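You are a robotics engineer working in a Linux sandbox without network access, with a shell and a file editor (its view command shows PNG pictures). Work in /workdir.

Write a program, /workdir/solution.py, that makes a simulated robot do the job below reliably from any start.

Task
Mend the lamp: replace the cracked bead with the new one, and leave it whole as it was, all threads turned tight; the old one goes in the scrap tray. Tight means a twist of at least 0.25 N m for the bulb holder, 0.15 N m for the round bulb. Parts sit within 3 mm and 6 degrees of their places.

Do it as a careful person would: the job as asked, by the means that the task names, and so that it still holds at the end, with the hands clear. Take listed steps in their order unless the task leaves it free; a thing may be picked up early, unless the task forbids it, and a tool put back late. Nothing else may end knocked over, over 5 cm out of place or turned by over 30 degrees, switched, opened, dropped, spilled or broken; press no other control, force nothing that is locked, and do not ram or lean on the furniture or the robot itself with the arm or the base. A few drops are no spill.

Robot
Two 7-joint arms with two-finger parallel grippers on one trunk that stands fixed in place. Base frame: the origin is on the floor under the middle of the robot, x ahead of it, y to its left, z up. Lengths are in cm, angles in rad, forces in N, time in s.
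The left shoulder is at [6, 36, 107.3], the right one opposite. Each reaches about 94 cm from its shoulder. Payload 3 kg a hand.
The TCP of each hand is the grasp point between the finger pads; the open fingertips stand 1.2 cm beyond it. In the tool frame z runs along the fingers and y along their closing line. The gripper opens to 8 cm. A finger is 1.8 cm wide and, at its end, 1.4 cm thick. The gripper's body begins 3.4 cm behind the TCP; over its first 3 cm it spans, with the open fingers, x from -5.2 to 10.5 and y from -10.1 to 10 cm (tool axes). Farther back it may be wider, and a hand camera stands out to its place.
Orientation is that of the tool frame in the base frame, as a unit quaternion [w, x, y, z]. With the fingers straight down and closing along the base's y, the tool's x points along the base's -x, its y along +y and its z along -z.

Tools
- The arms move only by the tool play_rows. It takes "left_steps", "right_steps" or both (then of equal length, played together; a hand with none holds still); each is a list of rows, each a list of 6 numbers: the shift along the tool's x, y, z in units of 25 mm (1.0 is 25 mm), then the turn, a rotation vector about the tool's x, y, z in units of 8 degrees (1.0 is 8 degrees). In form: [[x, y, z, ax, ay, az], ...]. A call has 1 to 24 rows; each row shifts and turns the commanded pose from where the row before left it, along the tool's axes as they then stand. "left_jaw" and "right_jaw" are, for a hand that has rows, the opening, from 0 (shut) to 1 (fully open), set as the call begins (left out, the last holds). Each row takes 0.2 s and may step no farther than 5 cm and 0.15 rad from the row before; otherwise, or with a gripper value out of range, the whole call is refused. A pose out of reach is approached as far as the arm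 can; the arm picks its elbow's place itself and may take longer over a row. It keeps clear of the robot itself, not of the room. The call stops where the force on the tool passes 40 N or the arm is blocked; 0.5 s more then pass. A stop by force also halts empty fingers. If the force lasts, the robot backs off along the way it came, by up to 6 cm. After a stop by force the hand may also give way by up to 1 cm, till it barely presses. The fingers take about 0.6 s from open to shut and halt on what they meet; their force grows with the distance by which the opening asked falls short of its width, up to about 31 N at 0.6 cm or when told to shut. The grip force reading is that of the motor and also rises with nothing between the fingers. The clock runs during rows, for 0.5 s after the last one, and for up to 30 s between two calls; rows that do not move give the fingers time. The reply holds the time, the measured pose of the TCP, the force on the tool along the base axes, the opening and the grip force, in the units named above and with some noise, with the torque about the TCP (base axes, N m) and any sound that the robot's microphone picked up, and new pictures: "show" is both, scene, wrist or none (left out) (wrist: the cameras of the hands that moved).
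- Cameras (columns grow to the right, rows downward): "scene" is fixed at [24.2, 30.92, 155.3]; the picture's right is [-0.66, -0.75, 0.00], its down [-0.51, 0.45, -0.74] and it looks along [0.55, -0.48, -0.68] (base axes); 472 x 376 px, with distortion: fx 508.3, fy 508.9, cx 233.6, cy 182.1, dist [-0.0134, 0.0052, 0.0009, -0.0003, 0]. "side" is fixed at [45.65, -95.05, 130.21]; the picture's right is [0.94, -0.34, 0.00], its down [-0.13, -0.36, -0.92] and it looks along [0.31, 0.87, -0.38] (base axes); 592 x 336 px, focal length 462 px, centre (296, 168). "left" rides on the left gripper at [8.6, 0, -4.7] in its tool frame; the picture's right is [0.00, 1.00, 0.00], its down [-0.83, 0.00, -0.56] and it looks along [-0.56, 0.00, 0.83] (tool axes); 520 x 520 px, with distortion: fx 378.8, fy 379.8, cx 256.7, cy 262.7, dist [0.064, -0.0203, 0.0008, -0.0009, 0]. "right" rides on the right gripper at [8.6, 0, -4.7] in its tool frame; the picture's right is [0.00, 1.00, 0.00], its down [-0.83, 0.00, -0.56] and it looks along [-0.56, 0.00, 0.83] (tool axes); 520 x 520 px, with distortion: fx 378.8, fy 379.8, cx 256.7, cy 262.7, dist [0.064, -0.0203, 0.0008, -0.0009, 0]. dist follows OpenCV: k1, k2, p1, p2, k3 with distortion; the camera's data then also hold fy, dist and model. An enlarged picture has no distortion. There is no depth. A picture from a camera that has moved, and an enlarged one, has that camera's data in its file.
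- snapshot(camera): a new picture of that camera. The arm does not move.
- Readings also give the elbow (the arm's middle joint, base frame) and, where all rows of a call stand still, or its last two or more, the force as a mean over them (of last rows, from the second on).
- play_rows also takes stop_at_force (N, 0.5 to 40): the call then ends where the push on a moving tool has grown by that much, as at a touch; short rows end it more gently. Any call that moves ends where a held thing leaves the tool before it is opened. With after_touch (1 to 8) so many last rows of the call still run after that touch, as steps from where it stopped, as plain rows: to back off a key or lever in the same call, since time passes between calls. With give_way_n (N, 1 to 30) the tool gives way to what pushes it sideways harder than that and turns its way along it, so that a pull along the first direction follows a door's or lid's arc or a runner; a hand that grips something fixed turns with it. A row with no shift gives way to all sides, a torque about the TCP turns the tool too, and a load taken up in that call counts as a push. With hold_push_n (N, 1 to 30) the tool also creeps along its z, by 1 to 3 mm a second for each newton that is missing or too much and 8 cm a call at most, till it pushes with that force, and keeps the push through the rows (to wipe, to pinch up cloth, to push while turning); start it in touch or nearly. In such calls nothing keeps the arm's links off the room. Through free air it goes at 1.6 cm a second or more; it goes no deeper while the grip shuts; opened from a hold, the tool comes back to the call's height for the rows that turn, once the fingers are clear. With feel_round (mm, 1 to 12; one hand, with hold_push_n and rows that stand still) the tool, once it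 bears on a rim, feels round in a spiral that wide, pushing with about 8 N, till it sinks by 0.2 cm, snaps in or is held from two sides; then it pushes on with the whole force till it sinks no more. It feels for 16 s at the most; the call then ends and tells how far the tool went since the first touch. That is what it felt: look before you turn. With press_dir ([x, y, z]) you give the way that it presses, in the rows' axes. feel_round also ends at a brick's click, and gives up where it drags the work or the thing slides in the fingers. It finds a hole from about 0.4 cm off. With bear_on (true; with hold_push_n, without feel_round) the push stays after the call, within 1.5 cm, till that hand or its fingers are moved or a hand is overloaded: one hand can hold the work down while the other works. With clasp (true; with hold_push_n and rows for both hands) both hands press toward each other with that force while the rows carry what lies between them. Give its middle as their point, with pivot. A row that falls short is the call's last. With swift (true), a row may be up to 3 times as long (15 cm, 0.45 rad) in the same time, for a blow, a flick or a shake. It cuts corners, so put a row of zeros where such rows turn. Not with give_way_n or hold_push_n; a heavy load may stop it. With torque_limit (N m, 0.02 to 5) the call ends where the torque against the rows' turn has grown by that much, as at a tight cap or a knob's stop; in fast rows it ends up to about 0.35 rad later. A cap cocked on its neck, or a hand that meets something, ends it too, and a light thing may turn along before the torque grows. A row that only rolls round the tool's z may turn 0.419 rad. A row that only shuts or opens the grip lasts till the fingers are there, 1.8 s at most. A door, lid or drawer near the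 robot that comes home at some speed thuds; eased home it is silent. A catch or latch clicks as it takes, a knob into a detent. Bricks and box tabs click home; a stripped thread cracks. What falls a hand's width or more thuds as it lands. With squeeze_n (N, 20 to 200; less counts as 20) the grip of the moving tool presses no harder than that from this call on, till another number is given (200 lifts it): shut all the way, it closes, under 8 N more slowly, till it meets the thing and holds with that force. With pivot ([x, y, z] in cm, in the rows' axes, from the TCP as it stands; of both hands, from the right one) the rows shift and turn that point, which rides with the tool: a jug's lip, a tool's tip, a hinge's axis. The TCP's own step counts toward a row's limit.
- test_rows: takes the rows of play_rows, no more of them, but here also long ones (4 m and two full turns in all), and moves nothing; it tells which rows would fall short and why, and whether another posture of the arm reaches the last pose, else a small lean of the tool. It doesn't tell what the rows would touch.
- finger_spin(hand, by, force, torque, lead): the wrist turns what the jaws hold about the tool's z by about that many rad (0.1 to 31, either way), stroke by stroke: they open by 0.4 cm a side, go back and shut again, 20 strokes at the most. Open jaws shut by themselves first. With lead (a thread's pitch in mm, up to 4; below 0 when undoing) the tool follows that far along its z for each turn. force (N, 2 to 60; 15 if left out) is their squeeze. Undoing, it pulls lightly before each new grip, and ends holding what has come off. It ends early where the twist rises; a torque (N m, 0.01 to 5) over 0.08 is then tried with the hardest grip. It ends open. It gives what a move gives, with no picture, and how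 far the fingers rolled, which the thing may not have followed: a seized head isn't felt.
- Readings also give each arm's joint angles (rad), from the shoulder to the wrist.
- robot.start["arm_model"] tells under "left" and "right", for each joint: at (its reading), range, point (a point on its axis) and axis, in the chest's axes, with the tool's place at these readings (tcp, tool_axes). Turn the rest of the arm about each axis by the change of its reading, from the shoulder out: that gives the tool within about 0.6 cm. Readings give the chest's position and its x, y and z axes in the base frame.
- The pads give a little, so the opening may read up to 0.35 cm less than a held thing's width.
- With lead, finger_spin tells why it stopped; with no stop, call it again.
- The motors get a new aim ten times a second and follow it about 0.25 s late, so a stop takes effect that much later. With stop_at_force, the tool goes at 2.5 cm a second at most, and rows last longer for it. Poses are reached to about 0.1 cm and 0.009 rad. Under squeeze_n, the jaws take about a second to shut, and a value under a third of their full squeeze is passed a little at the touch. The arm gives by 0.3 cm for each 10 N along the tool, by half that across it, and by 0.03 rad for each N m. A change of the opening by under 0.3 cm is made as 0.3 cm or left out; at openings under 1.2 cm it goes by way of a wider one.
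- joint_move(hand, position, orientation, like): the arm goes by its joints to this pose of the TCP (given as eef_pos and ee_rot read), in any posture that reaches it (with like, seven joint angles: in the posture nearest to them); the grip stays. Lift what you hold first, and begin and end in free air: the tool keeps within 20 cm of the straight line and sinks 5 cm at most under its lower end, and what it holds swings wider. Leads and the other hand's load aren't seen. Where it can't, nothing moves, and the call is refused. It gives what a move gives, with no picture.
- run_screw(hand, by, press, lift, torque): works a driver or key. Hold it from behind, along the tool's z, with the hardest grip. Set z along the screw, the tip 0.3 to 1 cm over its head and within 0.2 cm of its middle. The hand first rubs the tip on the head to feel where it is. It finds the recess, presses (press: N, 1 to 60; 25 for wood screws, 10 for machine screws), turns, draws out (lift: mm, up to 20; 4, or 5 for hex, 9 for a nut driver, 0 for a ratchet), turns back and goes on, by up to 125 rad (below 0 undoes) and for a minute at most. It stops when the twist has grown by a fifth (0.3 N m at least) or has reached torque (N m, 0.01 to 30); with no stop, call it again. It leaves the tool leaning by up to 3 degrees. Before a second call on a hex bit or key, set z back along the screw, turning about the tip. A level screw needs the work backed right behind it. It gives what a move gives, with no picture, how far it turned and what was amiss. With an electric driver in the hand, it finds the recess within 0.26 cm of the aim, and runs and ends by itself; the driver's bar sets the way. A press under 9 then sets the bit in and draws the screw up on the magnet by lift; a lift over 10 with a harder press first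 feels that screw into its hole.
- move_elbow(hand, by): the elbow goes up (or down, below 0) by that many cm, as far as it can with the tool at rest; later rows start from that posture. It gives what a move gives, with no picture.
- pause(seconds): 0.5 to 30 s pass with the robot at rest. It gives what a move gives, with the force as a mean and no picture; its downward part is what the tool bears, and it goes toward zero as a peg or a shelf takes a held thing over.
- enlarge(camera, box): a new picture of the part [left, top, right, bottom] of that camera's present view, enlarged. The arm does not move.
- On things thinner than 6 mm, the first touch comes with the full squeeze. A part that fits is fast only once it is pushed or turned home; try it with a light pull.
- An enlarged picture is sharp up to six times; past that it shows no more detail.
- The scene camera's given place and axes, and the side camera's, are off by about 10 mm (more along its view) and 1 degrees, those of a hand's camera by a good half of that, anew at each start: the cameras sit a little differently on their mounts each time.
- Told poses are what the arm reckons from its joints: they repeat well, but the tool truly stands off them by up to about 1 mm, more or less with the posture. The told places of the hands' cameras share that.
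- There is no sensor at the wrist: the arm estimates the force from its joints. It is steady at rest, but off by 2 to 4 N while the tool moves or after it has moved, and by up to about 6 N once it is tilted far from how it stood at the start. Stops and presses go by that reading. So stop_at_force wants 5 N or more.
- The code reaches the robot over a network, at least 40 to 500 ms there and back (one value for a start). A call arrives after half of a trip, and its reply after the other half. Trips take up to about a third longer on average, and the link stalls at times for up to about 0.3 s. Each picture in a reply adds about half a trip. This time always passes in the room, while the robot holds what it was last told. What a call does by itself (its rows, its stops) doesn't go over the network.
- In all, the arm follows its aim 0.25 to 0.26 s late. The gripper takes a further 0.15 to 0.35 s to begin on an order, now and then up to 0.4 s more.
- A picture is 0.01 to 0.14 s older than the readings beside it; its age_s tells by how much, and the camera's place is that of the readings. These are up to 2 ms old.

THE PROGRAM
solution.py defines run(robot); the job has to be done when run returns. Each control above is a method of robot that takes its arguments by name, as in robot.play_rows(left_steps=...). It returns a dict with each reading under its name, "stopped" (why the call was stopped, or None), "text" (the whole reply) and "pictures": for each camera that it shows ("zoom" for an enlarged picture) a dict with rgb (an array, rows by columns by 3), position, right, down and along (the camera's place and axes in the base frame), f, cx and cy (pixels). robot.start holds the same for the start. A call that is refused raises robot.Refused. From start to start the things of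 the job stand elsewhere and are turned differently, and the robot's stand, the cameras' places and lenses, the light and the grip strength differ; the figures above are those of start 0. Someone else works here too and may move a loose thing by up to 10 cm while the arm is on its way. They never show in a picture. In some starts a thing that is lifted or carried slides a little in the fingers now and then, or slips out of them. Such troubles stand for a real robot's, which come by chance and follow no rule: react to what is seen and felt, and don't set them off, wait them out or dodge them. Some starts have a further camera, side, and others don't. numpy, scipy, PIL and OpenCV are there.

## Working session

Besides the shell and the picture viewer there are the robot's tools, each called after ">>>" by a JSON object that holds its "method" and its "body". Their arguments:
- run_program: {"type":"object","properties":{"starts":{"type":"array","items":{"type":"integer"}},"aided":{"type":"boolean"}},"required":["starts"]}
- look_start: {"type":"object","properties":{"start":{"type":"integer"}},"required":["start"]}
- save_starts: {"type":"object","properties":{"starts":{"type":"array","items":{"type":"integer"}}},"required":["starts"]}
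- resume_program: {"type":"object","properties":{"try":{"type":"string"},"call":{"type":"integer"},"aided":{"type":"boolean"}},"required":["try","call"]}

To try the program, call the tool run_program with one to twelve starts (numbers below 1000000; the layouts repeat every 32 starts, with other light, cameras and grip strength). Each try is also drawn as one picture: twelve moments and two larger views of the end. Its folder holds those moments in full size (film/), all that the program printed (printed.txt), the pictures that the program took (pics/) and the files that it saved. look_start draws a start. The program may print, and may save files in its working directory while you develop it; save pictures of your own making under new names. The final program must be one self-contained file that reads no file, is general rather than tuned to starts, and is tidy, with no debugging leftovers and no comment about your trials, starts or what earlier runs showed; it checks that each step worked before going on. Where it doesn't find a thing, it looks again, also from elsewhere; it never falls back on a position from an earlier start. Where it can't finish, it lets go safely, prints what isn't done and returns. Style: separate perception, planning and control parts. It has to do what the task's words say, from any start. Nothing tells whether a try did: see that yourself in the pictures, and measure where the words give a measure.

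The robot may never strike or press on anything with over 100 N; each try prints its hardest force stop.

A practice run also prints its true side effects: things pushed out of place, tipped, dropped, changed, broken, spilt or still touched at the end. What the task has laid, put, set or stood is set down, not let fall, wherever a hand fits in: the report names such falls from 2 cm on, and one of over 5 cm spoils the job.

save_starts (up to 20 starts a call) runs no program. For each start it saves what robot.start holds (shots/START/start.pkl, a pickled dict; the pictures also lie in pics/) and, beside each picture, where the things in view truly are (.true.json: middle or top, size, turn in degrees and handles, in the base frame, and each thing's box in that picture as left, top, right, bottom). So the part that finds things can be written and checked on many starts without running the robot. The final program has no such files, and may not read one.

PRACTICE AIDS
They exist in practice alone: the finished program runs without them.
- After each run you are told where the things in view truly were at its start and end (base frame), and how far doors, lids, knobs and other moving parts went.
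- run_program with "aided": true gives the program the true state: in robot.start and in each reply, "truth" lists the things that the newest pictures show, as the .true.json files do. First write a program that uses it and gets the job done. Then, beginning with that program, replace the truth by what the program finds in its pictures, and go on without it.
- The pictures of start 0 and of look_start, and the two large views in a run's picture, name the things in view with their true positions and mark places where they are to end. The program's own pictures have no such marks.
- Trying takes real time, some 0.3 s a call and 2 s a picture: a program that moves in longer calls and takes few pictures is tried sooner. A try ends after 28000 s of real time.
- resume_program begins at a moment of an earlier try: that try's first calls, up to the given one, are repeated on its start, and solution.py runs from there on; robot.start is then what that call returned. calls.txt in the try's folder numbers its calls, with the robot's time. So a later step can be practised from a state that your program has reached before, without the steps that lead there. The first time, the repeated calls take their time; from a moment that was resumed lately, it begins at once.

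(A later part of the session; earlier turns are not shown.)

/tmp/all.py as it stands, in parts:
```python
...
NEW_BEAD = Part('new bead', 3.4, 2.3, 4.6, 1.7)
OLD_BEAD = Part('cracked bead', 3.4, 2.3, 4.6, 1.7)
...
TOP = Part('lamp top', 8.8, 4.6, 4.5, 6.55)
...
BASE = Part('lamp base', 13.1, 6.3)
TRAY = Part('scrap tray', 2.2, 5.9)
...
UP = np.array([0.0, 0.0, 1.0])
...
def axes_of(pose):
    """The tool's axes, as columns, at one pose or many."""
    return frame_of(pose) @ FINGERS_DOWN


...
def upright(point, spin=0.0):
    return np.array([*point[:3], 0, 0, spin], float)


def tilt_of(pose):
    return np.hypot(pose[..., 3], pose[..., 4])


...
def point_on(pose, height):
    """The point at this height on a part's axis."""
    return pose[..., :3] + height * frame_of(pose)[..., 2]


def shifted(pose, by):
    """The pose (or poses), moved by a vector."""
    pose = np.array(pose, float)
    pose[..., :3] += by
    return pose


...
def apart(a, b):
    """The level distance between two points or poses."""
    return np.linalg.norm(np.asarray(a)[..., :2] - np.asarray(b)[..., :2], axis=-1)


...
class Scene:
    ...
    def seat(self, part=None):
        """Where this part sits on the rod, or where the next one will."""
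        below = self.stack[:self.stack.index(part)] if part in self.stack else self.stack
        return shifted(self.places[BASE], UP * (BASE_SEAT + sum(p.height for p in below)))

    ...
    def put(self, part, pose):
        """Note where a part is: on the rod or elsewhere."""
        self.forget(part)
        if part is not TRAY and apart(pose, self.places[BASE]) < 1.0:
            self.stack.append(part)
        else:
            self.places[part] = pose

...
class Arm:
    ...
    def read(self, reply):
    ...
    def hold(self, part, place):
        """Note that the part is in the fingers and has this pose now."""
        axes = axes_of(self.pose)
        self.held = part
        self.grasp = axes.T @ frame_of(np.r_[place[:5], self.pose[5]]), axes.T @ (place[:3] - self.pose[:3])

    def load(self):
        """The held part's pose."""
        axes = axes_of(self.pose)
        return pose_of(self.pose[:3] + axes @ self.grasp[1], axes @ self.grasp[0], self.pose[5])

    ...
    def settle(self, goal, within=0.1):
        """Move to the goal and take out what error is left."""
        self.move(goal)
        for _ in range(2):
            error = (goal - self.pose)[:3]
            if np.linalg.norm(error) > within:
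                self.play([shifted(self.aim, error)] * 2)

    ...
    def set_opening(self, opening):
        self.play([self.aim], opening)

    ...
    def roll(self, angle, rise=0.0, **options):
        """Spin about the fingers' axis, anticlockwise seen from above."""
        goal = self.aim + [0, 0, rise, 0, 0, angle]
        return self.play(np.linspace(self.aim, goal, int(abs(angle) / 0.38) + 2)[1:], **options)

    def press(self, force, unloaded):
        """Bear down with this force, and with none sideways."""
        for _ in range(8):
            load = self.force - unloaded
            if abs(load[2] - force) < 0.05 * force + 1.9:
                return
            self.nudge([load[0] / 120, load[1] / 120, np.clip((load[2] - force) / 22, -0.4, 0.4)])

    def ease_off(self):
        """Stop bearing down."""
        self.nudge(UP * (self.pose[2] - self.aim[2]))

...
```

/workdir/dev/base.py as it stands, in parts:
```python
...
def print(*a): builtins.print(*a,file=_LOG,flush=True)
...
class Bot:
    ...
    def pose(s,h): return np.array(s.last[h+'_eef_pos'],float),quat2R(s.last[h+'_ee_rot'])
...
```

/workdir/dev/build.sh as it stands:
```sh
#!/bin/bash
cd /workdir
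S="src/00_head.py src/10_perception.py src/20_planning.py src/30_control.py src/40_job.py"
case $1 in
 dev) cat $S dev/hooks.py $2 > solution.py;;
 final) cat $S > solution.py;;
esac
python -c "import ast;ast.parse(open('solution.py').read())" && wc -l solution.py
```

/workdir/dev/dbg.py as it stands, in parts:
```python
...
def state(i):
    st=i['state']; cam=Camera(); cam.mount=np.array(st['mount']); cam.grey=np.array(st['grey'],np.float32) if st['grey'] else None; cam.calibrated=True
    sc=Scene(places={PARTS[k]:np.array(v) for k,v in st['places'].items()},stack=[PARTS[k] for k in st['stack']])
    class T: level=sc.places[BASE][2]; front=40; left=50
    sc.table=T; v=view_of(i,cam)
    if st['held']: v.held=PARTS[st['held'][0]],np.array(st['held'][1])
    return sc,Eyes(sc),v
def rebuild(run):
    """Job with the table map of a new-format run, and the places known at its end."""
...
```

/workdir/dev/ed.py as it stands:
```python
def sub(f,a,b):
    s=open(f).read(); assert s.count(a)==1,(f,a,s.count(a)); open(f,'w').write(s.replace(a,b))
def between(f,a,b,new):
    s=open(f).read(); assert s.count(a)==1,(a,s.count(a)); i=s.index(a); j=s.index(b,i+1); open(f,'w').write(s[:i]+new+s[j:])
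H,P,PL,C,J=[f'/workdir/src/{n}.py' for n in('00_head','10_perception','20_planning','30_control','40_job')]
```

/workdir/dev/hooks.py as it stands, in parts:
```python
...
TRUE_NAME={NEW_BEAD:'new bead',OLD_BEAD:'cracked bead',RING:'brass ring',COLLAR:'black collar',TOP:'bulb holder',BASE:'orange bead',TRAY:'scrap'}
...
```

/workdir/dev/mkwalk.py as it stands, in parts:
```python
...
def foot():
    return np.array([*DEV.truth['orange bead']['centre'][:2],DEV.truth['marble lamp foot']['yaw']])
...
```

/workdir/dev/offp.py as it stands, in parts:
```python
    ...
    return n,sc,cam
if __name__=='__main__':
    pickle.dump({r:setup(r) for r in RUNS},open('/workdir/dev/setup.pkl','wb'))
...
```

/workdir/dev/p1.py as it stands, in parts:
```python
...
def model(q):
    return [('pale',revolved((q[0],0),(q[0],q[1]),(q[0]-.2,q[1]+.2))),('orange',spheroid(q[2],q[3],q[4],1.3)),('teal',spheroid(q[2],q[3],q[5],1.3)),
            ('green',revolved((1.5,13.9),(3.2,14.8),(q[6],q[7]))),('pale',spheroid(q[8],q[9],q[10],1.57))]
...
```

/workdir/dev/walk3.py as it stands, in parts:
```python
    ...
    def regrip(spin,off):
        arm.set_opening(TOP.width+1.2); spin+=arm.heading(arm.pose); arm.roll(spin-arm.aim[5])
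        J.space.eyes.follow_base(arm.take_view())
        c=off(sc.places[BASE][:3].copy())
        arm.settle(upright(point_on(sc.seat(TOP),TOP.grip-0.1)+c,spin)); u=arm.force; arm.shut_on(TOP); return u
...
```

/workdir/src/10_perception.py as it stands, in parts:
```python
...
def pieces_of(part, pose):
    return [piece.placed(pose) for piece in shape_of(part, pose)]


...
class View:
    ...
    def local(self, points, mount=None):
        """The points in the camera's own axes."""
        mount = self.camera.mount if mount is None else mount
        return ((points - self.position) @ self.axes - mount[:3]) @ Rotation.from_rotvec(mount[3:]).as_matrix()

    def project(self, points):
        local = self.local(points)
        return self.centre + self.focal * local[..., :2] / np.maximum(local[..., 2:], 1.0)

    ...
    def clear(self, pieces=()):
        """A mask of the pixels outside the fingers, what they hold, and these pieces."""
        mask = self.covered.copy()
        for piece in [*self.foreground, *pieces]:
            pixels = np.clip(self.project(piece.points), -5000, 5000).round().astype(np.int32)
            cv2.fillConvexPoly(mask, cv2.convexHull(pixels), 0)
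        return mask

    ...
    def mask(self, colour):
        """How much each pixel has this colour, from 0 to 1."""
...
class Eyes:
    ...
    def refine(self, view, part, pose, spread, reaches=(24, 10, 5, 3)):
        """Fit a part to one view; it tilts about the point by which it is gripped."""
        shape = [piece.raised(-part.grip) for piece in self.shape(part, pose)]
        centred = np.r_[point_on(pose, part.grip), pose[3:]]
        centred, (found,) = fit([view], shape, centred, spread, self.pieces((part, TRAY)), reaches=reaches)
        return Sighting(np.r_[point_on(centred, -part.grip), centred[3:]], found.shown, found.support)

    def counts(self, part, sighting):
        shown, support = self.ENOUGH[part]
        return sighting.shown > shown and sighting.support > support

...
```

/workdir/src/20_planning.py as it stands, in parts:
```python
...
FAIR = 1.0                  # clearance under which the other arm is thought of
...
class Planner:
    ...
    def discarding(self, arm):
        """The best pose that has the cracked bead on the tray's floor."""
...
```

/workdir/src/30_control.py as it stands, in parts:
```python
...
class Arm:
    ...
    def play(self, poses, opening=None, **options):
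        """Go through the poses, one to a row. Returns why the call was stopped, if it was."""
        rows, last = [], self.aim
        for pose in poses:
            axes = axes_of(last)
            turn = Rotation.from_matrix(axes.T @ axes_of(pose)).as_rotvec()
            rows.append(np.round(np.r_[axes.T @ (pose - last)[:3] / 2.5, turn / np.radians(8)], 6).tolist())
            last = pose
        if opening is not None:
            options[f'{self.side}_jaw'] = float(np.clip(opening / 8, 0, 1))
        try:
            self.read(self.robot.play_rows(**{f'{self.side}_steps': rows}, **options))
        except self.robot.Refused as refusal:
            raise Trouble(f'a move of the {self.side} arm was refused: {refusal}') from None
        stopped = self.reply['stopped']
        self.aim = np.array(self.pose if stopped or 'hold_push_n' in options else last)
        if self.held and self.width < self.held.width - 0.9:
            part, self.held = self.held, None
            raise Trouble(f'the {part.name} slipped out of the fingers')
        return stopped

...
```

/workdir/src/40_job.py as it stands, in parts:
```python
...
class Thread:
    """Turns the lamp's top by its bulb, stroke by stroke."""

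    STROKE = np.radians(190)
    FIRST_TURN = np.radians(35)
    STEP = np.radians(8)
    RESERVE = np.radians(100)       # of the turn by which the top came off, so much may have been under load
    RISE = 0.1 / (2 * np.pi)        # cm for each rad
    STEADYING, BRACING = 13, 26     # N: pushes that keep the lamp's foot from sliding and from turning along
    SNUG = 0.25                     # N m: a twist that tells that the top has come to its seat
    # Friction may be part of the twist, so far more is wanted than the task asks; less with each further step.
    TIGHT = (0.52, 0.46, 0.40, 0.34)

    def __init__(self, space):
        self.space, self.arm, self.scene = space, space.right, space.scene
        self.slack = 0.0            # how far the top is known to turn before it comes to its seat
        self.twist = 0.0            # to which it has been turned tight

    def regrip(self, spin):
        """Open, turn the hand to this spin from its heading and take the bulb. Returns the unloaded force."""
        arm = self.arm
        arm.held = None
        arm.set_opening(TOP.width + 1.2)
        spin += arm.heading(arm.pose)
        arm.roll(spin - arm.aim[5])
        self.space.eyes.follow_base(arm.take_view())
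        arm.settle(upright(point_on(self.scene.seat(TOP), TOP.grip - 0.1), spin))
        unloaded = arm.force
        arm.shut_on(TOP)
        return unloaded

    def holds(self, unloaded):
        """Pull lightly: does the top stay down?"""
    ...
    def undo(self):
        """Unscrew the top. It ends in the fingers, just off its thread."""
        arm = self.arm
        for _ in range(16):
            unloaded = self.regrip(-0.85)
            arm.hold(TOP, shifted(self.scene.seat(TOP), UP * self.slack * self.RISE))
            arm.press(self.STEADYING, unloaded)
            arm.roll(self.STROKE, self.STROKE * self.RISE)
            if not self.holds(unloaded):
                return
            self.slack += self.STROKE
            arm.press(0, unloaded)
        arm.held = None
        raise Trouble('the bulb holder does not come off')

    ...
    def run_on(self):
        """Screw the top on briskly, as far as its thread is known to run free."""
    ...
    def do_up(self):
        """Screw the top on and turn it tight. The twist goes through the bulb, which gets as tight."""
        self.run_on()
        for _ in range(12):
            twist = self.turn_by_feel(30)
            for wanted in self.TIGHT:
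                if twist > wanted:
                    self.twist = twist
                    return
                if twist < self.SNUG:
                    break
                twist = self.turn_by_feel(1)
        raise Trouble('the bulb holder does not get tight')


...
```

```bash
cd /workdir && python - <<'E'
import sys; sys.path.insert(0,'dev')
from ed import *
sub(J,"""    STEADYING, BRACING = 13, 26     # N: pushes that keep the lamp's foot from sliding and from turning along
""","""    # N: pushes that keep the lamp's foot from rocking and turning along while the top is turned.
    UNDOING, RUNNING, BRACING = 13, 21, 26
""")
sub(J,"""        self.twist = 0.0            # to which it has been turned tight

""","""        self.twist = 0.0            # to which it has been turned tight
        self.anchor = None          # the base's pose before the first of a series of strokes

    def top(self):
        \"\"\"The top's pose on its thread.\"\"\"
        return shifted(self.scene.seat(TOP), UP * self.slack * self.RISE)

    def bulb(self):
        \"\"\"Where the bulb is to be taken. An error of aim walks the foot along, so the aim leans against its drift.\"\"\"
        base = self.scene.places[BASE]
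        if self.anchor is None or apart(base, self.anchor) > 3:
            self.anchor = base
        back = (self.anchor - base)[:3]
        return point_on(self.top(), TOP.grip - 0.1) + np.clip(back * [0.4, 0.4, 1], -0.2, 0.2)

""")
sub(J,"arm.settle(upright(point_on(self.scene.seat(TOP), TOP.grip - 0.1), spin))","arm.settle(upright(self.bulb(), spin))")
sub(J,"""        arm = self.arm
        for _ in range(16):
            unloaded = self.regrip(-0.85)
            arm.hold(TOP, shifted(self.scene.seat(TOP), UP * self.slack * self.RISE))
            arm.press(self.STEADYING, unloaded)
""","""        arm, self.anchor = self.arm, None
        for _ in range(16):
            unloaded = self.regrip(-0.85)
            arm.hold(TOP, self.top())
            arm.press(self.UNDOING, unloaded)
""")
sub(J,"arm.press(self.STEADYING, unloaded)","arm.press(self.RUNNING, unloaded)")
sub(J,"""        self.run_on()
""","""        self.anchor = None
        self.run_on()
""")
sub(C,"self.pose if stopped or 'hold_push_n' in options else last","self.pose if stopped else last")
E
grep -c hold_push src/*.py; awk 'length>120{print FILENAME": "FNR": "length}' src/*.py
cat > dev/walk4.py <<'E'

def experiment(J,spy):
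    arm,T,sc=J.right,J.thread,J.scene
    B=dict(b=np.zeros(3)); bulb=Thread.bulb; Thread.bulb=lambda s:bulb(s)+B['b']
    T.slack=np.radians(1330)
    def trial(bias,signs=(-1,1),n=5):
        out=[]; B['b']=np.array([*bias,0])
        for sign in signs:
            T.anchor=None; sc.places[BASE][2]=sc.table.level; F=[foot()]; W=[]
            for k in range(n):
                u=T.regrip(T.STROKE-0.85 if sign<0 else -0.85)
                arm.press(T.RUNNING if sign<0 else T.UNDOING,u)
                a=sign*T.STROKE; arm.roll(a,a*T.RISE); T.slack+=a; W.append(arm.width)
                arm.ease_off(); arm.set_opening(TOP.width+1.2); F.append(foot())
            D=np.diff(F,axis=0); out.append('%s move %s turn %s = %d slid %d'%('on ' if sign<0 else 'off',D.sum(0)[:2].round(1),D[:,2].astype(int),D[:,2].sum(),sum(np.array(W)<4.2)))
        _b.print(bias,' | '.join(out),flush=True)
    trial((0,0),signs=(-1,),n=1)
    for bias in ((.15,.05),(-.3,-.15),(0,0),(0,.18),(0,-.18),(.15,.05)): trial(bias)
E
python dev/mkwalk.py 032_start2024 374 dev/walk4.py
```

```text
src/00_head.py:0
src/10_perception.py:0
src/20_planning.py:0
src/30_control.py:0
src/40_job.py:0
```

>>> {"method": "resume_program", "body": {"try": "032_start2024", "call": 374, "aided": true}}

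```text
start 2024: the program ran to its end; ended at 1754 s after 710 calls; force stops 0; side effects: none; picture: runs/037_start2024/film.png
truly, at the start (base frame, cm): marble lamp foot middle [72.1, -12.8, 80.5], turned -98.0 degrees; orange bead middle [71.9, -12.8, 77.9], turned -98.0 degrees; brass ring middle [71.9, -12.8, 80.1], turned -98.0 degrees; new bead middle [76.2, 13.7, 75.7], turned -172.0 degrees; brass ring middle [71.9, -12.8, 84.5], turned -98.0 degrees; black collar middle [71.9, -12.8, 85.6], turned -98.0 degrees; green enamel shade middle [71.9, -12.8, 89.1], turned -98.0 degrees; bulb holder middle [71.9, -12.8, 87.9], turned -98.0 degrees; round bulb middle [71.9, -12.8, 91.5], turned -98.0 degrees; cracked bead middle [71.9, -12.8, 82.3], turned -98.0 degrees; scrap top [87.0, -3.3, 74.4], turned -116.0 degrees; drying tea towel middle [68.9, 49.8, 118.6], its own corners [[69.4, 38.9, 106.8], [69.6, 60.9, 108.5], [68.3, 59.8, 107.4], [68.7, 37.9, 109.3]], 6% lying open; silver valve middle [85.2, -39.7, 79.1], turned -90.0 degrees; silver valve middle [85.2, -46.3, 79.1], turned -90.0 degrees
truly, at the end (base frame, cm): marble lamp foot middle [75.6, -10.2, 80.5], turned -106.0 degrees; orange bead middle [75.4, -10.2, 77.9], turned -106.0 degrees; brass ring middle [75.4, -10.2, 80.1], turned -106.0 degrees; new bead middle [75.4, -10.2, 82.3], turned 86.0 degrees; brass ring middle [75.4, -10.2, 84.5], turned -105.0 degrees; black collar middle [75.4, -10.2, 85.6], turned -76.0 degrees; green enamel shade middle [75.4, -10.2, 89.4], turned -26.0 degrees; bulb holder middle [75.4, -10.2, 88.2], turned -20.0 degrees; round bulb middle [75.4, -10.2, 91.9], turned -20.0 degrees; cracked bead middle [87.3, -3.5, 76.1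], turned -99.0 degrees; scrap top [87.0, -3.3, 74.4], turned -116.0 degrees; bulb stand middle [85.0, -18.0, 75.0], turned -90.0 degrees; scrap tray middle [87.0, -3.3, 75.1], turned -116.0 degrees; drying tea towel middle [68.9, 49.8, 118.6], its own corners [[69.4, 38.9, 106.8], [69.6, 60.9, 108.5], [68.3, 59.8, 107.4], [68.7, 37.9, 109.3]], 6% lying open; silver valve middle [85.2, -39.7, 79.1], turned -90.0 degrees; orange valve middle [92.4, -36.4, 79.1], turned -90.0 degrees
(0, 0) on  move [0. 0.] turn [0] = 0 slid 0
(0.15, 0.05) on  move [0.4 0.6] turn [-2 -1 -3  0  0] = -6 slid 0 | off move [0.3 0. ] turn [ 1  1 -1  0  0] = 1 slid 0
(-0.3, -0.15) on  move [-0.1 -0.1] turn [ 0  0 -1  0  0] = -1 slid 0 | off move [ 0.  -0.1] turn [0 0 0 0 0] = 0 slid 0
(0, 0) on  move [0.2 0.3] turn [ 0  0 -3  0  0] = -3 slid 0 | off move [0.1 0. ] turn [0 1 0 0 0] = 1 slid 0
(0, 0.18) on  move [0.1 0.3] turn [-1  0  0  0 -2] = -3 slid 0 | off move [0.8 0.2] turn [2 2 1 3 1] = 9 slid 0
(0, -0.18) on  move [0.1 0.1] turn [0 0 0 0 0] = 0 slid 0 | off move [ 0.1 -0.1] turn [0 0 0 1 0] = 1 slid 0
(0.15, 0.05) on  move [0.4 0.5] turn [-5  0  0 -1  0] = -6 slid 0 | off move [0.3 0. ] turn [-1  2  0  0  0] = 1 slid 0
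```

```bash
cd /workdir && dev/build.sh dev
```

```text
1852 solution.py
```

>>> {"method": "run_program", "body": {"starts": [2021,2024,2016,18], "aided": true}}

```text
start 2021: the program ran to its end; ended at 737 s after 449 calls; force stops 0; side effects: none; picture: runs/038_start2021/film.png
truly, at the start (base frame, cm): marble lamp foot middle [80.1, -11.3, 80.5], turned -107.0 degrees; orange bead middle [79.9, -11.2, 77.9], turned -107.0 degrees; brass ring middle [79.9, -11.2, 80.1], turned -107.0 degrees; new bead middle [65.2, -7.8, 75.7], turned -94.0 degrees; brass ring middle [79.9, -11.2, 84.5], turned -107.0 degrees; black collar middle [79.9, -11.2, 85.6], turned -107.0 degrees; green enamel shade middle [79.9, -11.2, 89.1], turned -107.0 degrees; bulb holder middle [79.9, -11.2, 87.9], turned -107.0 degrees; round bulb middle [79.9, -11.2, 91.5], turned -107.0 degrees; cracked bead middle [79.9, -11.2, 82.3], turned -107.0 degrees; scrap top [79.7, 3.1, 74.4], turned -94.0 degrees; drying tea towel middle [63.9, 44.8, 118.6], its own corners [[64.4, 33.9, 106.8], [64.6, 55.9, 108.5], [63.3, 54.8, 107.4], [63.7, 32.9, 109.3]], 6% lying open; drying tea towel middle [72.0, 44.1, 95.2], its own corners [[73.3, 31.8, 85.4], [73.2, 54.2, 85.2], [71.4, 55.7, 84.1], [71.3, 33.3, 83.9]], 5% lying open; scrap tray middle [79.7, 3.1, 75.1], turned -94.0 degrees
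truly, at the end (base frame, cm): marble lamp foot middle [80.6, -10.8, 80.5], turned -115.0 degrees; orange bead middle [80.4, -10.7, 77.9], turned -115.0 degrees; brass ring middle [80.4, -10.7, 80.1], turned -115.0 degrees; new bead middle [80.4, -10.8, 82.3], turned -85.0 degrees; brass ring middle [80.4, -10.8, 84.5], turned -104.0 degrees; black collar middle [80.4, -10.8, 85.6], turned -116.0 degrees; green enamel shade middle [80.5, -10.8, 89.1], turned 139.0 degrees; bulb holder middle [80.4, -10.7, 87.9], turned 146.0 degrees; round bulb middle [80.4, -10.7, 91.5], turned 146.0 degrees; cracked bead middle [79.0, 2.6, 76.1], turned -37.0 degrees; scrap top [79.7, 3.1, 74.4], turned -94.0 degrees; drying tea towel middle [63.9, 44.8, 118.6], its own corners [[64.4, 33.9, 106.8], [64.6, 55.9, 108.5], [63.3, 54.8, 107.4], [63.7, 32.9, 109.3]], 6% lying open; drying tea towel middle [72.0, 44.1, 95.2], its own corners [[73.3, 31.8, 85.4], [73.2, 54.2, 85.2], [71.4, 55.7, 84.1], [71.3, 33.3, 83.9]], 5% lying open
The lamp is mended, tight to 0.42 N m, and the cracked bead is in the scrap tray.

start 2024: the program ran to its end; ended at 831 s after 457 calls; force stops 0; side effects: none; picture: runs/038_start2024/film.png
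truly, at the start (base frame, cm): marble lamp foot middle [72.1, -12.8, 80.5], turned -98.0 degrees; orange bead middle [71.9, -12.8, 77.9], turned -98.0 degrees; brass ring middle [71.9, -12.8, 80.1], turned -98.0 degrees; new bead middle [76.2, 13.7, 75.7], turned -172.0 degrees; brass ring middle [71.9, -12.8, 84.5], turned -98.0 degrees; black collar middle [71.9, -12.8, 85.6], turned -98.0 degrees; green enamel shade middle [71.9, -12.8, 89.1], turned -98.0 degrees; bulb holder middle [71.9, -12.8, 87.9], turned -98.0 degrees; round bulb middle [71.9, -12.8, 91.5], turned -98.0 degrees; cracked bead middle [71.9, -12.8, 82.3], turned -98.0 degrees; scrap top [87.0, -3.3, 74.4], turned -116.0 degrees; drying tea towel middle [68.9, 49.8, 118.6], its own corners [[69.4, 38.9, 106.8], [69.6, 60.9, 108.5], [68.3, 59.8, 107.4], [68.7, 37.9, 109.3]], 6% lying open; silver valve middle [85.2, -39.7, 79.1], turned -90.0 degrees; silver valve middle [85.2, -46.3, 79.1], turned -90.0 degrees
truly, at the end (base frame, cm): marble lamp foot middle [72.9, -12.3, 80.5], turned -106.0 degrees; orange bead middle [72.7, -12.3, 77.9], turned -106.0 degrees; brass ring middle [72.7, -12.3, 80.1], turned -107.0 degrees; new bead middle [72.7, -12.2, 82.3], turned 84.0 degrees; brass ring middle [72.7, -12.3, 84.5], turned -107.0 degrees; black collar middle [72.7, -12.2, 85.6], turned -108.0 degrees; green enamel shade middle [72.7, -12.3, 89.1], turned 149.0 degrees; bulb holder middle [72.7, -12.3, 87.9], turned 156.0 degrees; round bulb middle [72.7, -12.3, 91.5], turned 156.0 degrees; cracked bead middle [87.5, -3.4, 76.1], turned -106.0 degrees; scrap top [87.0, -3.3, 74.4], turned -116.0 degrees; drying tea towel middle [68.9, 49.8, 118.6], its own corners [[69.4, 38.9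, 106.8], [69.6, 60.9, 108.5], [68.3, 59.8, 107.4], [68.7, 37.9, 109.3]], 6% lying open
The lamp is mended, tight to 0.59 N m, and the cracked bead is in the scrap tray.

start 2016: the program ran to its end; ended at 789 s after 426 calls; force stops 0; side effects: none; picture: runs/038_start2016/film.png
truly, at the start (base frame, cm): marble lamp foot middle [70.8, -19.7, 80.5], turned -109.0 degrees; orange bead middle [70.6, -19.6, 77.9], turned -109.0 degrees; brass ring middle [70.6, -19.6, 80.1], turned -109.0 degrees; new bead middle [71.9, 0.8, 75.7], turned 101.0 degrees; brass ring middle [70.6, -19.6, 84.5], turned -109.0 degrees; black collar middle [70.6, -19.6, 85.6], turned -109.0 degrees; green enamel shade middle [70.6, -19.6, 89.1], turned -109.0 degrees; bulb holder middle [70.6, -19.6, 87.9], turned -109.0 degrees; round bulb middle [70.6, -19.6, 91.5], turned -109.0 degrees; cracked bead middle [70.6, -19.6, 82.3], turned -109.0 degrees; scrap top [86.3, -7.6, 74.4], turned -60.0 degrees; drying tea towel middle [68.9, 39.8, 118.6], its own corners [[69.4, 28.9, 106.8], [69.6, 50.9, 108.5], [68.3, 49.8, 107.4], [68.7, 27.9, 109.3]], 6% lying open
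truly, at the end (base frame, cm): marble lamp foot middle [71.8, -19.6, 80.5], turned -115.0 degrees; orange bead middle [71.7, -19.5, 77.9], turned -116.0 degrees; brass ring middle [71.7, -19.5, 80.1], turned -116.0 degrees; new bead middle [71.6, -19.5, 82.3], turned -3.0 degrees; brass ring middle [71.7, -19.5, 84.5], turned -111.0 degrees; black collar middle [71.6, -19.5, 85.6], turned -106.0 degrees; green enamel shade middle [71.7, -19.6, 89.1], turned 130.0 degrees; bulb holder middle [71.7, -19.5, 87.9], turned 137.0 degrees; round bulb middle [71.7, -19.5, 91.5], turned 137.0 degrees; cracked bead middle [86.6, -7.8, 76.1], turned -22.0 degrees; scrap top [86.3, -7.6, 74.4], turned -60.0 degrees; drying tea towel middle [68.9, 39.8, 118.6], its own corners [[69.4, 28.9, 106.8], [69.6, 50.9, 108.5], [68.3, 49.8, 107.4], [68.7, 27.9, 109.3]], 6% lying open
The lamp is mended, tight to 0.67 N m, and the cracked bead is in the scrap tray.

start 18: the program ran to its end; ended at 778 s after 342 calls; force stops 0; side effects: none; picture: runs/038_start18/film.png
truly, at the start (base frame, cm): marble lamp foot middle [70.4, -21.1, 80.5], turned -99.0 degrees; orange bead middle [70.2, -21.0, 77.9], turned -99.0 degrees; brass ring middle [70.2, -21.0, 80.1], turned -99.0 degrees; new bead middle [71.4, -4.4, 75.7], turned -36.0 degrees; brass ring middle [70.2, -21.0, 84.5], turned -99.0 degrees; black collar middle [70.2, -21.0, 85.6], turned -99.0 degrees; green enamel shade middle [70.2, -21.0, 89.1], turned -99.0 degrees; bulb holder middle [70.2, -21.0, 87.9], turned -99.0 degrees; round bulb middle [70.2, -21.0, 91.5], turned -99.0 degrees; cracked bead middle [70.2, -21.0, 82.3], turned -99.0 degrees; scrap top [88.5, -13.2, 74.4], turned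 144.0 degrees; drying tea towel middle [68.9, 34.8, 118.6], its own corners [[69.4, 23.9, 106.8], [69.6, 45.9, 108.5], [68.3, 44.8, 107.4], [68.7, 22.9, 109.3]], 6% lying open; drying tea towel middle [77.0, 34.1, 95.2], its own corners [[78.3, 21.8, 85.4], [78.2, 44.2, 85.2], [76.4, 45.7, 84.1], [76.3, 23.3, 83.9]], 5% lying open
truly, at the end (base frame, cm): marble lamp foot middle [70.6, -20.8, 80.5], turned -100.0 degrees; orange bead middle [70.4, -20.8, 77.9], turned -100.0 degrees; brass ring middle [70.4, -20.8, 80.1], turned -100.0 degrees; new bead middle [71.4, -4.4, 75.7], turned -36.0 degrees; brass ring middle [75.4, -47.6, 74.5], turned -129.0 degrees; black collar middle [69.2, -52.4, 74.6], turned -89.0 degrees; green enamel shade middle [70.9, -37.3, 76.9], turned 165.0 degrees; bulb holder middle [71.0, -37.3, 75.7], turned -174.0 degrees; round bulb middle [71.0, -37.3, 79.3], turned -174.0 degrees; cracked bead middle [86.5, -18.2, 75.7], turned -104.0 degrees; scrap top [92.9, -0.6, 74.4], turned 159.0 degrees; drying tea towel middle [68.9, 34.8, 118.6], its own corners [[69.4, 23.9, 106.8], [69.6, 45.9, 108.5], [68.3, 44.8, 107.4], [68.6, 22.9, 109.3]], 6% lying open
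Trouble with putting the cracked bead in the scrap tray: the cracked bead is nowhere to be seen.
Trouble with recovering: the cracked bead is nowhere to be seen.
Trouble with finding the cracked bead: there is no room to set the lamp top down.
Trouble with finding the cracked bead: there is no room to set the lamp top down.
Trouble with finding the cracked bead: there is no room to set the lamp top down.
Trouble with finding the cracked bead: there is no room to set the lamp top down.
The lamp is not mended: the cracked bead is not in the scrap tray; the new bead is not in its place; the ring is not in its place; the collar is not in its place; the lamp top is not in its place; the top is not known to be tight on its seat.
```

```bash
cd /workdir && L=runs/038_start18/log.txt; n=$(grep -n "^> discard" $L | head -1 | cut -d: -f1); grep -n MOVED $L; sed -n "$((n-3)),$((n+52))p" $L | sed 's/ \+/ /g; s/q7 [-0-9.]*//' | cut -c1-185
```

```text
299:   MOVED scrap [ 88.6 -13.1  74.4] -> [ 86.2 -12.   78.5]
306:   MOVED scrap [ 86.2 -11.9  78.6] -> [92.9 -0.6 74.4]
 [177] 349.4 r n19 stop_at_force=8 [ 70.55 -20.9 89.9 ] F [ 0.1 1.4 -1.2] M 0.16 w 4.51 q4 1.18 
 [178] 350.4 r n1 show=wrist [ 70.54 -20.89 89.88] F [ 0.2 1.4 -1.3] M 0.16 w 4.51 q4 1.18 
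< in_hand view cracked bead [ 70.29 -20.58 87.85 0. 0. -0.77] = [ 70.31 -20.56 87.8 0. 0. -0.77] shift [ 0.03 0.02 -0.05] ERR [-0.09 0.24 -0.2 ] tilt 0/0 
> discard right
< discarding right = Plan([ 87.75 -12.58 76.76 -0.25 -0.5 3.02] m1.2) cpu 1.1
 [179] 356.9 r n21 [ 75.5 -17.83 92.9 ] F [-0.1 1. -1. ] M -0.06 w 4.51 q4 1.27 
 [180] 361.5 r n19 [ 80.49 -14.61 92.84] F [-2.2 0.5 -1. ] M -0.09 w 4.51 q4 1.28 
 [181] 367.1 r n23 [ 85.37 -11.41 83.8 ] F [-0.9 1.7 -2.1] M -0.14 w 4.51 q4 1.09 
> locate right scrap tray
 [182] 368.1 r n1 show=wrist [ 85.37 -11.42 83.8 ] F [-0.7 1.7 -2.1] M -0.14 w 4.51 q4 1.09 
< in_hand view cracked bead [ 85.2 -11.85 81.74 -0.13 0.26 2.95] = [ 85.35 -11.67 81.77 -0.13 0.26 2.95] shift [0.15 0.18 0.03] ERR [ 0.09 0.15 -0.11] tilt 16/17 
< spot view scrap tray [ 88.01 -12.79 73.93 0. 0. 0.93] = True [ 88.55 -13.08 73.88 0. -0. 2.51] ERR [ 0.05 0.12 -0.12] tilt 0/None 
< locate = True 
 [183] 370.0 r n2 [ 88.31 -12.91 79.46] F [-1.3 2. -0.4] M -0.07 w 4.51 q4 0.78 
 [184] 372.2 r n7 stop_at_force=12.00 [ 88.28 -12.93 77.55] F [-0.9 1.4 0.3] M -0.09 w 4.51 q4 0.72 
 [185] 376.6 r n20 stop_at_force=12.00 [ 88.36 -12.88 76.69] F [-1.4 1.1 1. ] M -0.11 w 4.51 q4 0.67  stopped in row 18 (right hand): the force on the tool changed by as much as was ask
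> let_go right 0.60
 [186] 378.5 r n1 right_jaw=0.65 [ 88.3 -12.91 76.66] F [-1.7 1.5 0.7] M -0.11 w 5.18 q4 0.67 
 MOVED scrap [ 88.6 -13.1 74.4] -> [ 86.2 -12. 78.5]
 [187] 379.7 r n2 [ 85.89 -11.81 80.82] F [-1.2 1.3 -2.8] M -0.04 w 5.18 q4 1.02 
> locate right cracked bead [ 88.34 -13.13 74.66 -0.13 0.26 3.02]
 [188] 380.7 r n1 show=wrist [ 85.91 -11.77 80.86] F [-1.5 1.3 -2.6] M -0.04 w 5.18 q4 1.02 
< spot view cracked bead [ 88.34 -13.13 74.66 -0.13 0.26 3.02] = False [ 88.34 -13.13 74.66 -0.13 0.26 3.02] ERR [ 2.78 -0.91 -4.01] tilt 16/0 
> look_at right [ 88.34 -13.13 75.94] ()
< vantage right [ 88.34 -13.13 75.94] () = Plan([ 80.44 -15.32 96.14 0. 0. 0.27] m2.5) 
 MOVED scrap [ 86.2 -11.9 78.6] -> [92.9 -0.6 74.4]
 [189] 386.7 r n24 right_jaw=1.00 [ 83.24 -13.43 97.09] F [-0.8 0.9 -1.1] M -0.09 w 7.99 q4 1.10 
 [190] 392.0 r n21 right_jaw=1.00 [ 80.47 -15.3 96.14] F [-0.8 1.3 0.4] M -0.04 w 7.99 q4 1.02 
 [191] 393.0 r n1 show=wrist [ 80.47 -15.27 96.14] F [-0.7 1.3 0.7] M -0.04 w 7.99 q4 1.02 
< look_at = view 
< spot view cracked bead [ 88.34 -13.13 74.66 -0.13 0.26 3.02] = False [ 88.34 -13.13 74.66 -0.13 0.26 3.02] ERR [2.28 5.29 0.59] tilt 16/180 
> look_at right [ 88.34 -13.13 75.94] ([ 80.47 -15.27 96.14 -0. 0. 0.27])
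< vantage right [ 88.34 -13.13 75.94] ([ 80.47 -15.27 96.14 -0. 0. 0.27]) = Plan([ 84.02 -27.09 92.12 0.33 -0.1 1.27] m2.5) 
 [192] 397.8 r n18 right_jaw=1.00 [ 83.96 -27.08 92.24] F [-1.2 2. -0.1] M -0.03 w 7.99 q4 1.19 
 [193] 398.9 r n1 show=wrist [ 83.98 -27.06 92.16] F [-1.1 1.8 -0.2] M -0.03 w 7.99 q4 1.19 
< look_at = view 
< spot view cracked bead [ 88.34 -13.13 74.66 -0.13 0.26 3.02] = False [ 88.34 -13.13 74.66 -0.13 0.26 3.02] ERR [2.28 5.29 0.59] tilt 16/180 
> look_at right [ 88.34 -13.13 75.94] ([ 80.47 -15.27 96.14 -0. 0. 0.27], [ 83.98 -27.06 92.16 0.33 -0.1 1.27])
< vantage right [ 88.34 -13.13 75.94] ([ 80.47 -15.27 96.14 -0. 0. 0.27], [ 83.98 -27.06 92.16 0.33 -0.1 1.27]) = Plan([ 76.35 -9.03 102.78 0. 0. -0.33] m2.4) 
 [194] 404.6 r n23 right_jaw=1.00 [ 76.38 -8.93 107.75] F [-0.2 1. 0.3] M 0.01 w 7.99 q4 0.94 
 [195] 405.9 r n2 right_jaw=1.00 [ 76.3 -8.9 102.84] F [-0.1 1.7 0.4] M -0.1 w 7.99 q4 1.08 
 [196] 406.9 r n1 show=wrist [ 76.31 -8.9 102.79] F [-0. 1.5 -0. ] M -0.11 w 7.99 q4 1.08 
< look_at = view 
< spot view cracked bead [ 88.34 -13.13 74.66 -0.13 0.26 3.02] = False [ 88.34 -13.13 74.66 -0.13 0.26 3.02] ERR [2.28 5.29 0.59] tilt 16/180 
> look_at right [67.5 -8.5 73.94]
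< vantage right [67.5 -8.5 73.94] () = Plan([ 60.01 -11.84 94.14 0. 0. 0.42] m2.5) 
 [197] 410.5 r n12 right_jaw=1.00 [ 59.94 -11.79 94.19] F [-0.2 1.6 2. ] M 0.0 w 7.99 q4 2.04 
 [198] 411.6 r n1 show=wrist [ 59.94 -11.8 94.19] F [0.1 1.7 1.7] M 0.0 w 7.99 q4 2.04 
< look_at = view 
< spot view cracked bead [ 88.34 -13.13 74.66 -0.13 0.26 3.02] = False [ 88.34 -13.13 74.66 -0.13 0.26 3.02] ERR [2.28 5.29 0.59] tilt 16/180 
> look_at right [67.5 -8.5 73.94] ([ 59.94 -11.8 94.19 0. 0. 0.41])
< vantage right [67.5 -8.5 73.94] ([ 59.94 -11.8 94.19 0. 0. 0.41]) = Plan([ 71.06 -15.89 94.14 0. 0. 2.02] m2.5) 
 [199] 416.9 r n21 right_jaw=1.00 [ 71.03 -15.73 94.19] F [-0.9 1.4 1.7] M -0.04 w 7.99 q4 1.64 
 [200] 417.9 r n1 show=wrist [ 71.03 -15.74 94.2 ] F [-0.8 1.1 1.4] M -0.05 w 7.99 q4 1.64 
< look_at = view 
< spot view cracked bead [ 88.34 -13.13 74.66 -0.13 0.26 3.02] = False [ 88.34 -13.13 74.66 -0.13 0.26 3.02] ERR [2.28 5.29 0.59] tilt 16/180 
```

View /workdir/runs/038_start18/film.png

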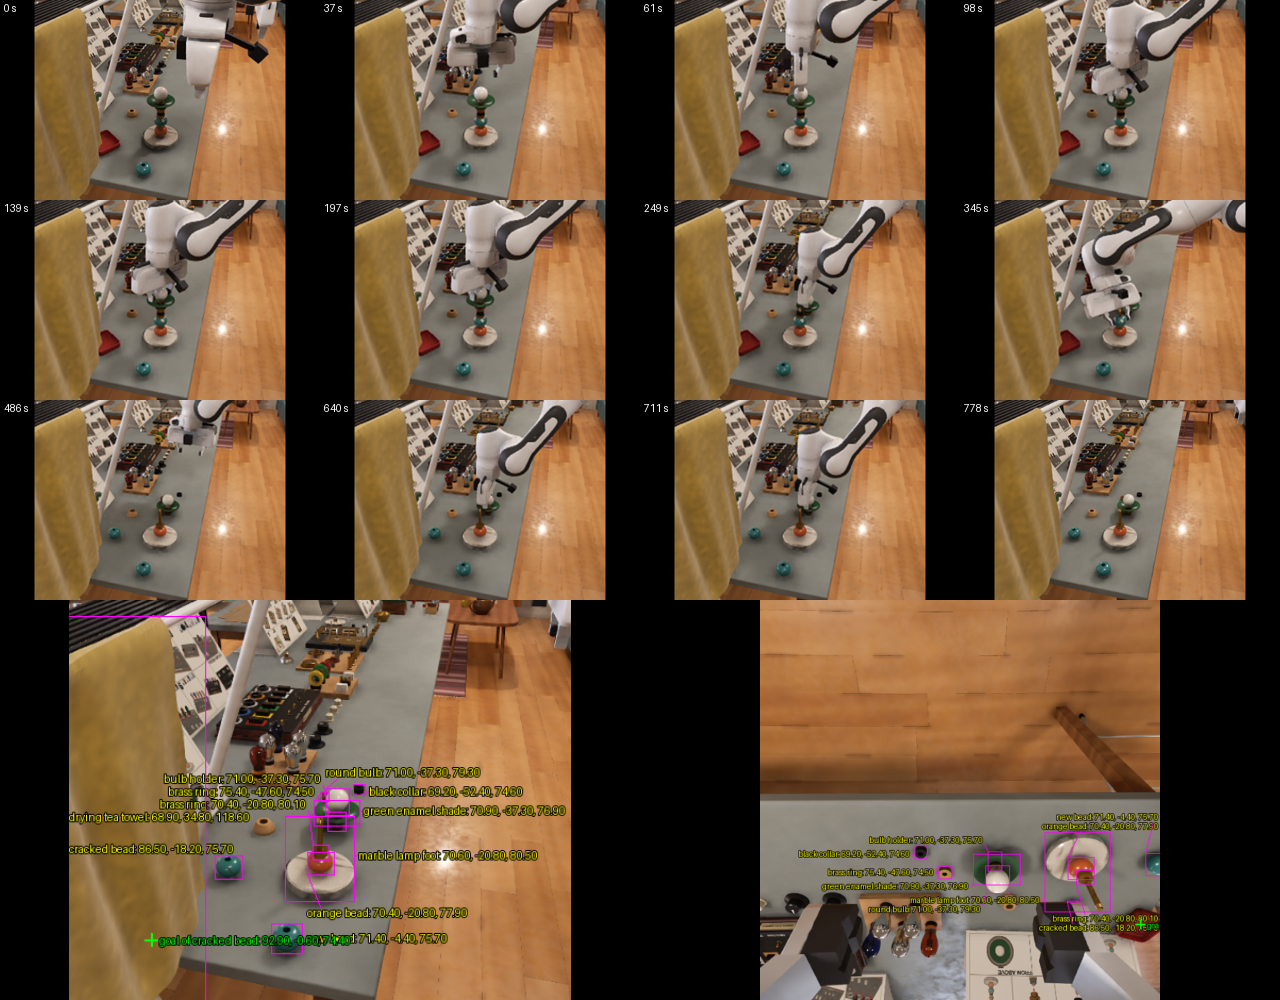

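```bash
cd /workdir/dev && cat > q11.py <<'E'
from dbg import *
d=load('038_start18'); T=[]
for n in (182,188,191,193,196):
    i=[i for i in d if i['n']==n][0]; sc,E,v=state(i); im=cv2.imread(i['file'])
    if n<190: T.append(cv2.resize(im,(260,260))); continue
    c=v.project(np.array(i['truth']['cracked bead']['centre'])).astype(int); c=np.clip(c,45,475)
    T.append(cv2.resize(im[c[1]-45:c[1]+45,c[0]-45:c[0]+45],(260,260),interpolation=cv2.INTER_CUBIC))
cv2.imwrite('/workdir/view/m.png',np.hstack(T))
E
python q11.py; cd ..; for s in $(seq 0 31); do ls -d runs/0{2,3}*_start$s 2>/dev/null | while read r; do [ -s $r/index.jsonl ] && grep -q "^> discard" $r/log.txt && echo $r; done | tail -1; done | sed 's#runs/##' | tr '\n' ' '
```

```text
026_start0 026_start1 026_start2 030_start3 026_start4 025_start5 025_start6 026_start7 026_start8 030_start9 025_start10 025_start11 025_start12 025_start13 026_start14 024_start15 030_start16 024_start17 038_start18 024_start19 030_start20 024_start21 024_start22 024_start23 023_start24 026_start25 023_start26 024_start27 024_start28 025_start29 026_start30 023_start31 
```

View /workdir/view/m.png

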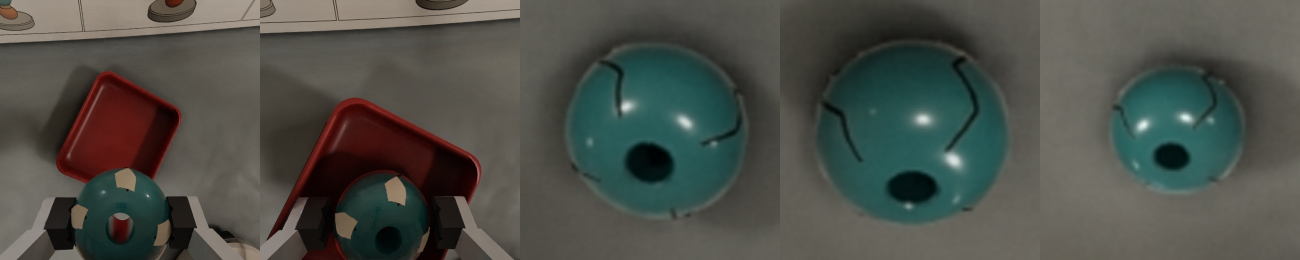

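```bash
cd /workdir/dev && cat > q12.py <<'E'
from dbg import *
def measure(v,part,pose):
    key,*rest=pieces_of(part,pose)
    inside=ndimage.binary_erosion(v.clear([key])<v.clear(rest),iterations=2)
    if inside.sum()<200 or v.mask('teal')[inside].mean()<.5: return None
    value=v.hsv[...,2]; around=cv2.morphologyEx(value,cv2.MORPH_CLOSE,np.ones((7,7)))
    core=ndimage.binary_erosion(inside,iterations=2)
    return [100*(core&(value<k*around)).sum()/max(core.sum(),1) for k in (.8,.7)]+[inside.sum()]
def scan(run,part,step=1,flip=False):
    out=[]
    for i in load(run)[10::step]:
        t=i['truth'].get(TRUE_NAME[part])
        if not t or i['cam'] not in('left','right') or t['centre'][2]>76.3 or (t['tilt']>150)!=flip or not i['state']['grey']: continue
        sc,E,v=state(i); pose=upright(np.array(t['centre'])-[0,0,1.7])
        px=v.project(pose[:3])
        if v.local(pose[:3])[2]<5 or px.min()<20 or px.max()>500: continue
        s=E.refine(v,part,pose,[.3,.3,.04,0,0,0])
        if not E.counts(part,s): continue
        m=measure(v,part,s.pose)
        if m: out.append(m)
    return np.array(out)
A=scan('038_start18',OLD_BEAD,flip=True); print('upside down',len(A)); print(A[:,0].round(1)); print(A[:,1].round(1))
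for r in ('038_start18','038_start2016','038_start2021','030_start3','030_start16','027_start1003','027_start1006','027_start1010'):
    B=scan(r,NEW_BEAD,2)
    if len(B): print(r,len(B),'new bead max',B[:,:2].max(0).round(1),'median',np.median(B[:,:2],0).round(1))
E
python q12.py
```

```text
upside down 15
[3.2 5.7 1.5 4.9 3.1 2.8 3.9 3.9 7.1 3.3 4.7 2.7 2.2 3.3 3.9]
[1.6 3.2 0.1 2.2 1.5 0.8 1.8 1.7 3.5 0.5 2.2 1.8 0.5 1.7 1.9]
038_start18 7 new bead max [3.1 0.5] median [0. 0.]
030_start16 4 new bead max [0.5 0. ] median [0.1 0. ]
027_start1006 3 new bead max [0. 0.] median [0. 0.]
027_start1010 2 new bead max [0. 0.] median [0. 0.]
```

```bash
cd /workdir/dev && cat > q13.py <<'E'
from dbg import *
import sys
RUNS='026_start0 026_start1 026_start2 030_start3 026_start4 025_start5 025_start6 026_start7 026_start8 030_start9 025_start10 025_start11 025_start12 025_start13 026_start14 024_start15 030_start16 024_start17 038_start18 024_start19 030_start20 024_start21 024_start22 024_start23 023_start24 026_start25 023_start26 024_start27 024_start28 025_start29 026_start30 023_start31'.split()
def scene_for(run):
    J,d=rebuild(run); sc=J.scene; R,L=J.right,J.left
    i=[i for i in d if i['cam']=='right' and i['state']['held'] and i['state']['held'][0]=='cracked bead'][0]; s2,_,_=state(i); sc.places=s2.places; sc.stack=[]
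    R.read(i['read']); R.aim=R.pose.copy(); R.hold(OLD_BEAD,np.array(i['state']['held'][1]))
    x,y,z=L.model.shoulder; put(L,upright([x+30,1.25*y,z+6])); L.resting=True
    t=[i['truth']['scrap'] for i in d if 'scrap' in i['truth']][0]; est=sc.places[TRAY][5]; sc.places[TRAY][5]=np.radians(t['yaw'])
    return J,abs(np.sin(est-sc.places[TRAY][5]))
def desc(J,arm):
    p=J.planner.discarding(arm); T=J.scene.places[TRAY]; y=axes_of(p.pose)[:,1]
    a=np.degrees(np.arctan2(y[1],y[0])-T[5])%180
    return '%s m%4.1f z%.1f tilt%2d line%2d'%(arm.side[0],p.margin,p.pose[2]-T[2],np.degrees(tilt_of(p.pose)),min(a,180-a)),p.margin
if __name__=='__main__':
  for run in RUNS:
    J,off=scene_for(run); s,m=desc(J,J.right)
    if m<FAIR: s+=' '+desc(J,J.left)[0]
    print(run[9:].rjust(2),'X' if off>.7 else ' ',s,flush=True)
E
time python q13.py > /tmp/tray_before.txt; paste - - < /tmp/tray_before.txt | cut -c1-140
```

```text
 0   r m 1.8 z2.8 tilt29 line41	 1   r m-0.7 z3.9 tilt45 line40 l m 2.1 z2.9 tilt15 line32
 2   r m 1.7 z2.9 tilt12 line36	 3   r m 1.3 z2.8 tilt29 line 6
 4   r m 2.4 z2.8 tilt 0 line41	 5   r m 2.1 z2.9 tilt32 line29
 6   r m 1.4 z2.8 tilt32 line27	 7   r m 1.5 z4.0 tilt45 line41
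 8   r m 1.0 z2.7 tilt45 line19 l m 0.7 z2.8 tilt44 line 3	 9   r m 2.4 z2.9 tilt15 line39
10   r m 0.9 z3.3 tilt45 line 4 l m 0.7 z2.8 tilt32 line20	11   r m 2.3 z2.9 tilt 0 line34
12   r m 1.7 z2.8 tilt32 line33	13   r m 1.9 z2.9 tilt12 line36
14   r m 2.0 z2.8 tilt12 line37	15   r m 2.5 z2.9 tilt 0 line38
16   r m-14.4 z3.9 tilt54 line43 l m 2.0 z4.0 tilt32 line56	17   r m 1.6 z2.8 tilt29 line30
18 X r m 1.5 z2.8 tilt32 line63	19   r m 1.7 z2.8 tilt19 line40
20   r m 0.9 z2.8 tilt32 line54 l m 1.2 z2.9 tilt19 line36	21   r m 2.2 z3.3 tilt43 line55
22   r m 0.1 z3.9 tilt44 line66 l m 0.9 z4.0 tilt45 line85	23   r m 1.8 z2.9 tilt19 line41
24   r m 2.2 z2.9 tilt 0 line35	25 X r m 1.3 z3.2 tilt54 line18
26   r m 0.3 z3.8 tilt54 line32 l m 1.8 z2.9 tilt15 line29	27   r m 0.8 z2.7 tilt45 line46 l m 0.7 z2.8 tilt29 line28
28   r m 2.5 z2.8 tilt 0 line38	29   r m 2.3 z2.9 tilt 0 line32
30   r m 1.4 z2.8 tilt19 line30	31   r m-192.1 z2.8 tilt45 line 7 l m 1.2 z2.8 tilt32 line29
real	1m22.433s
user	1m14.796s
sys	0m1.761s
```

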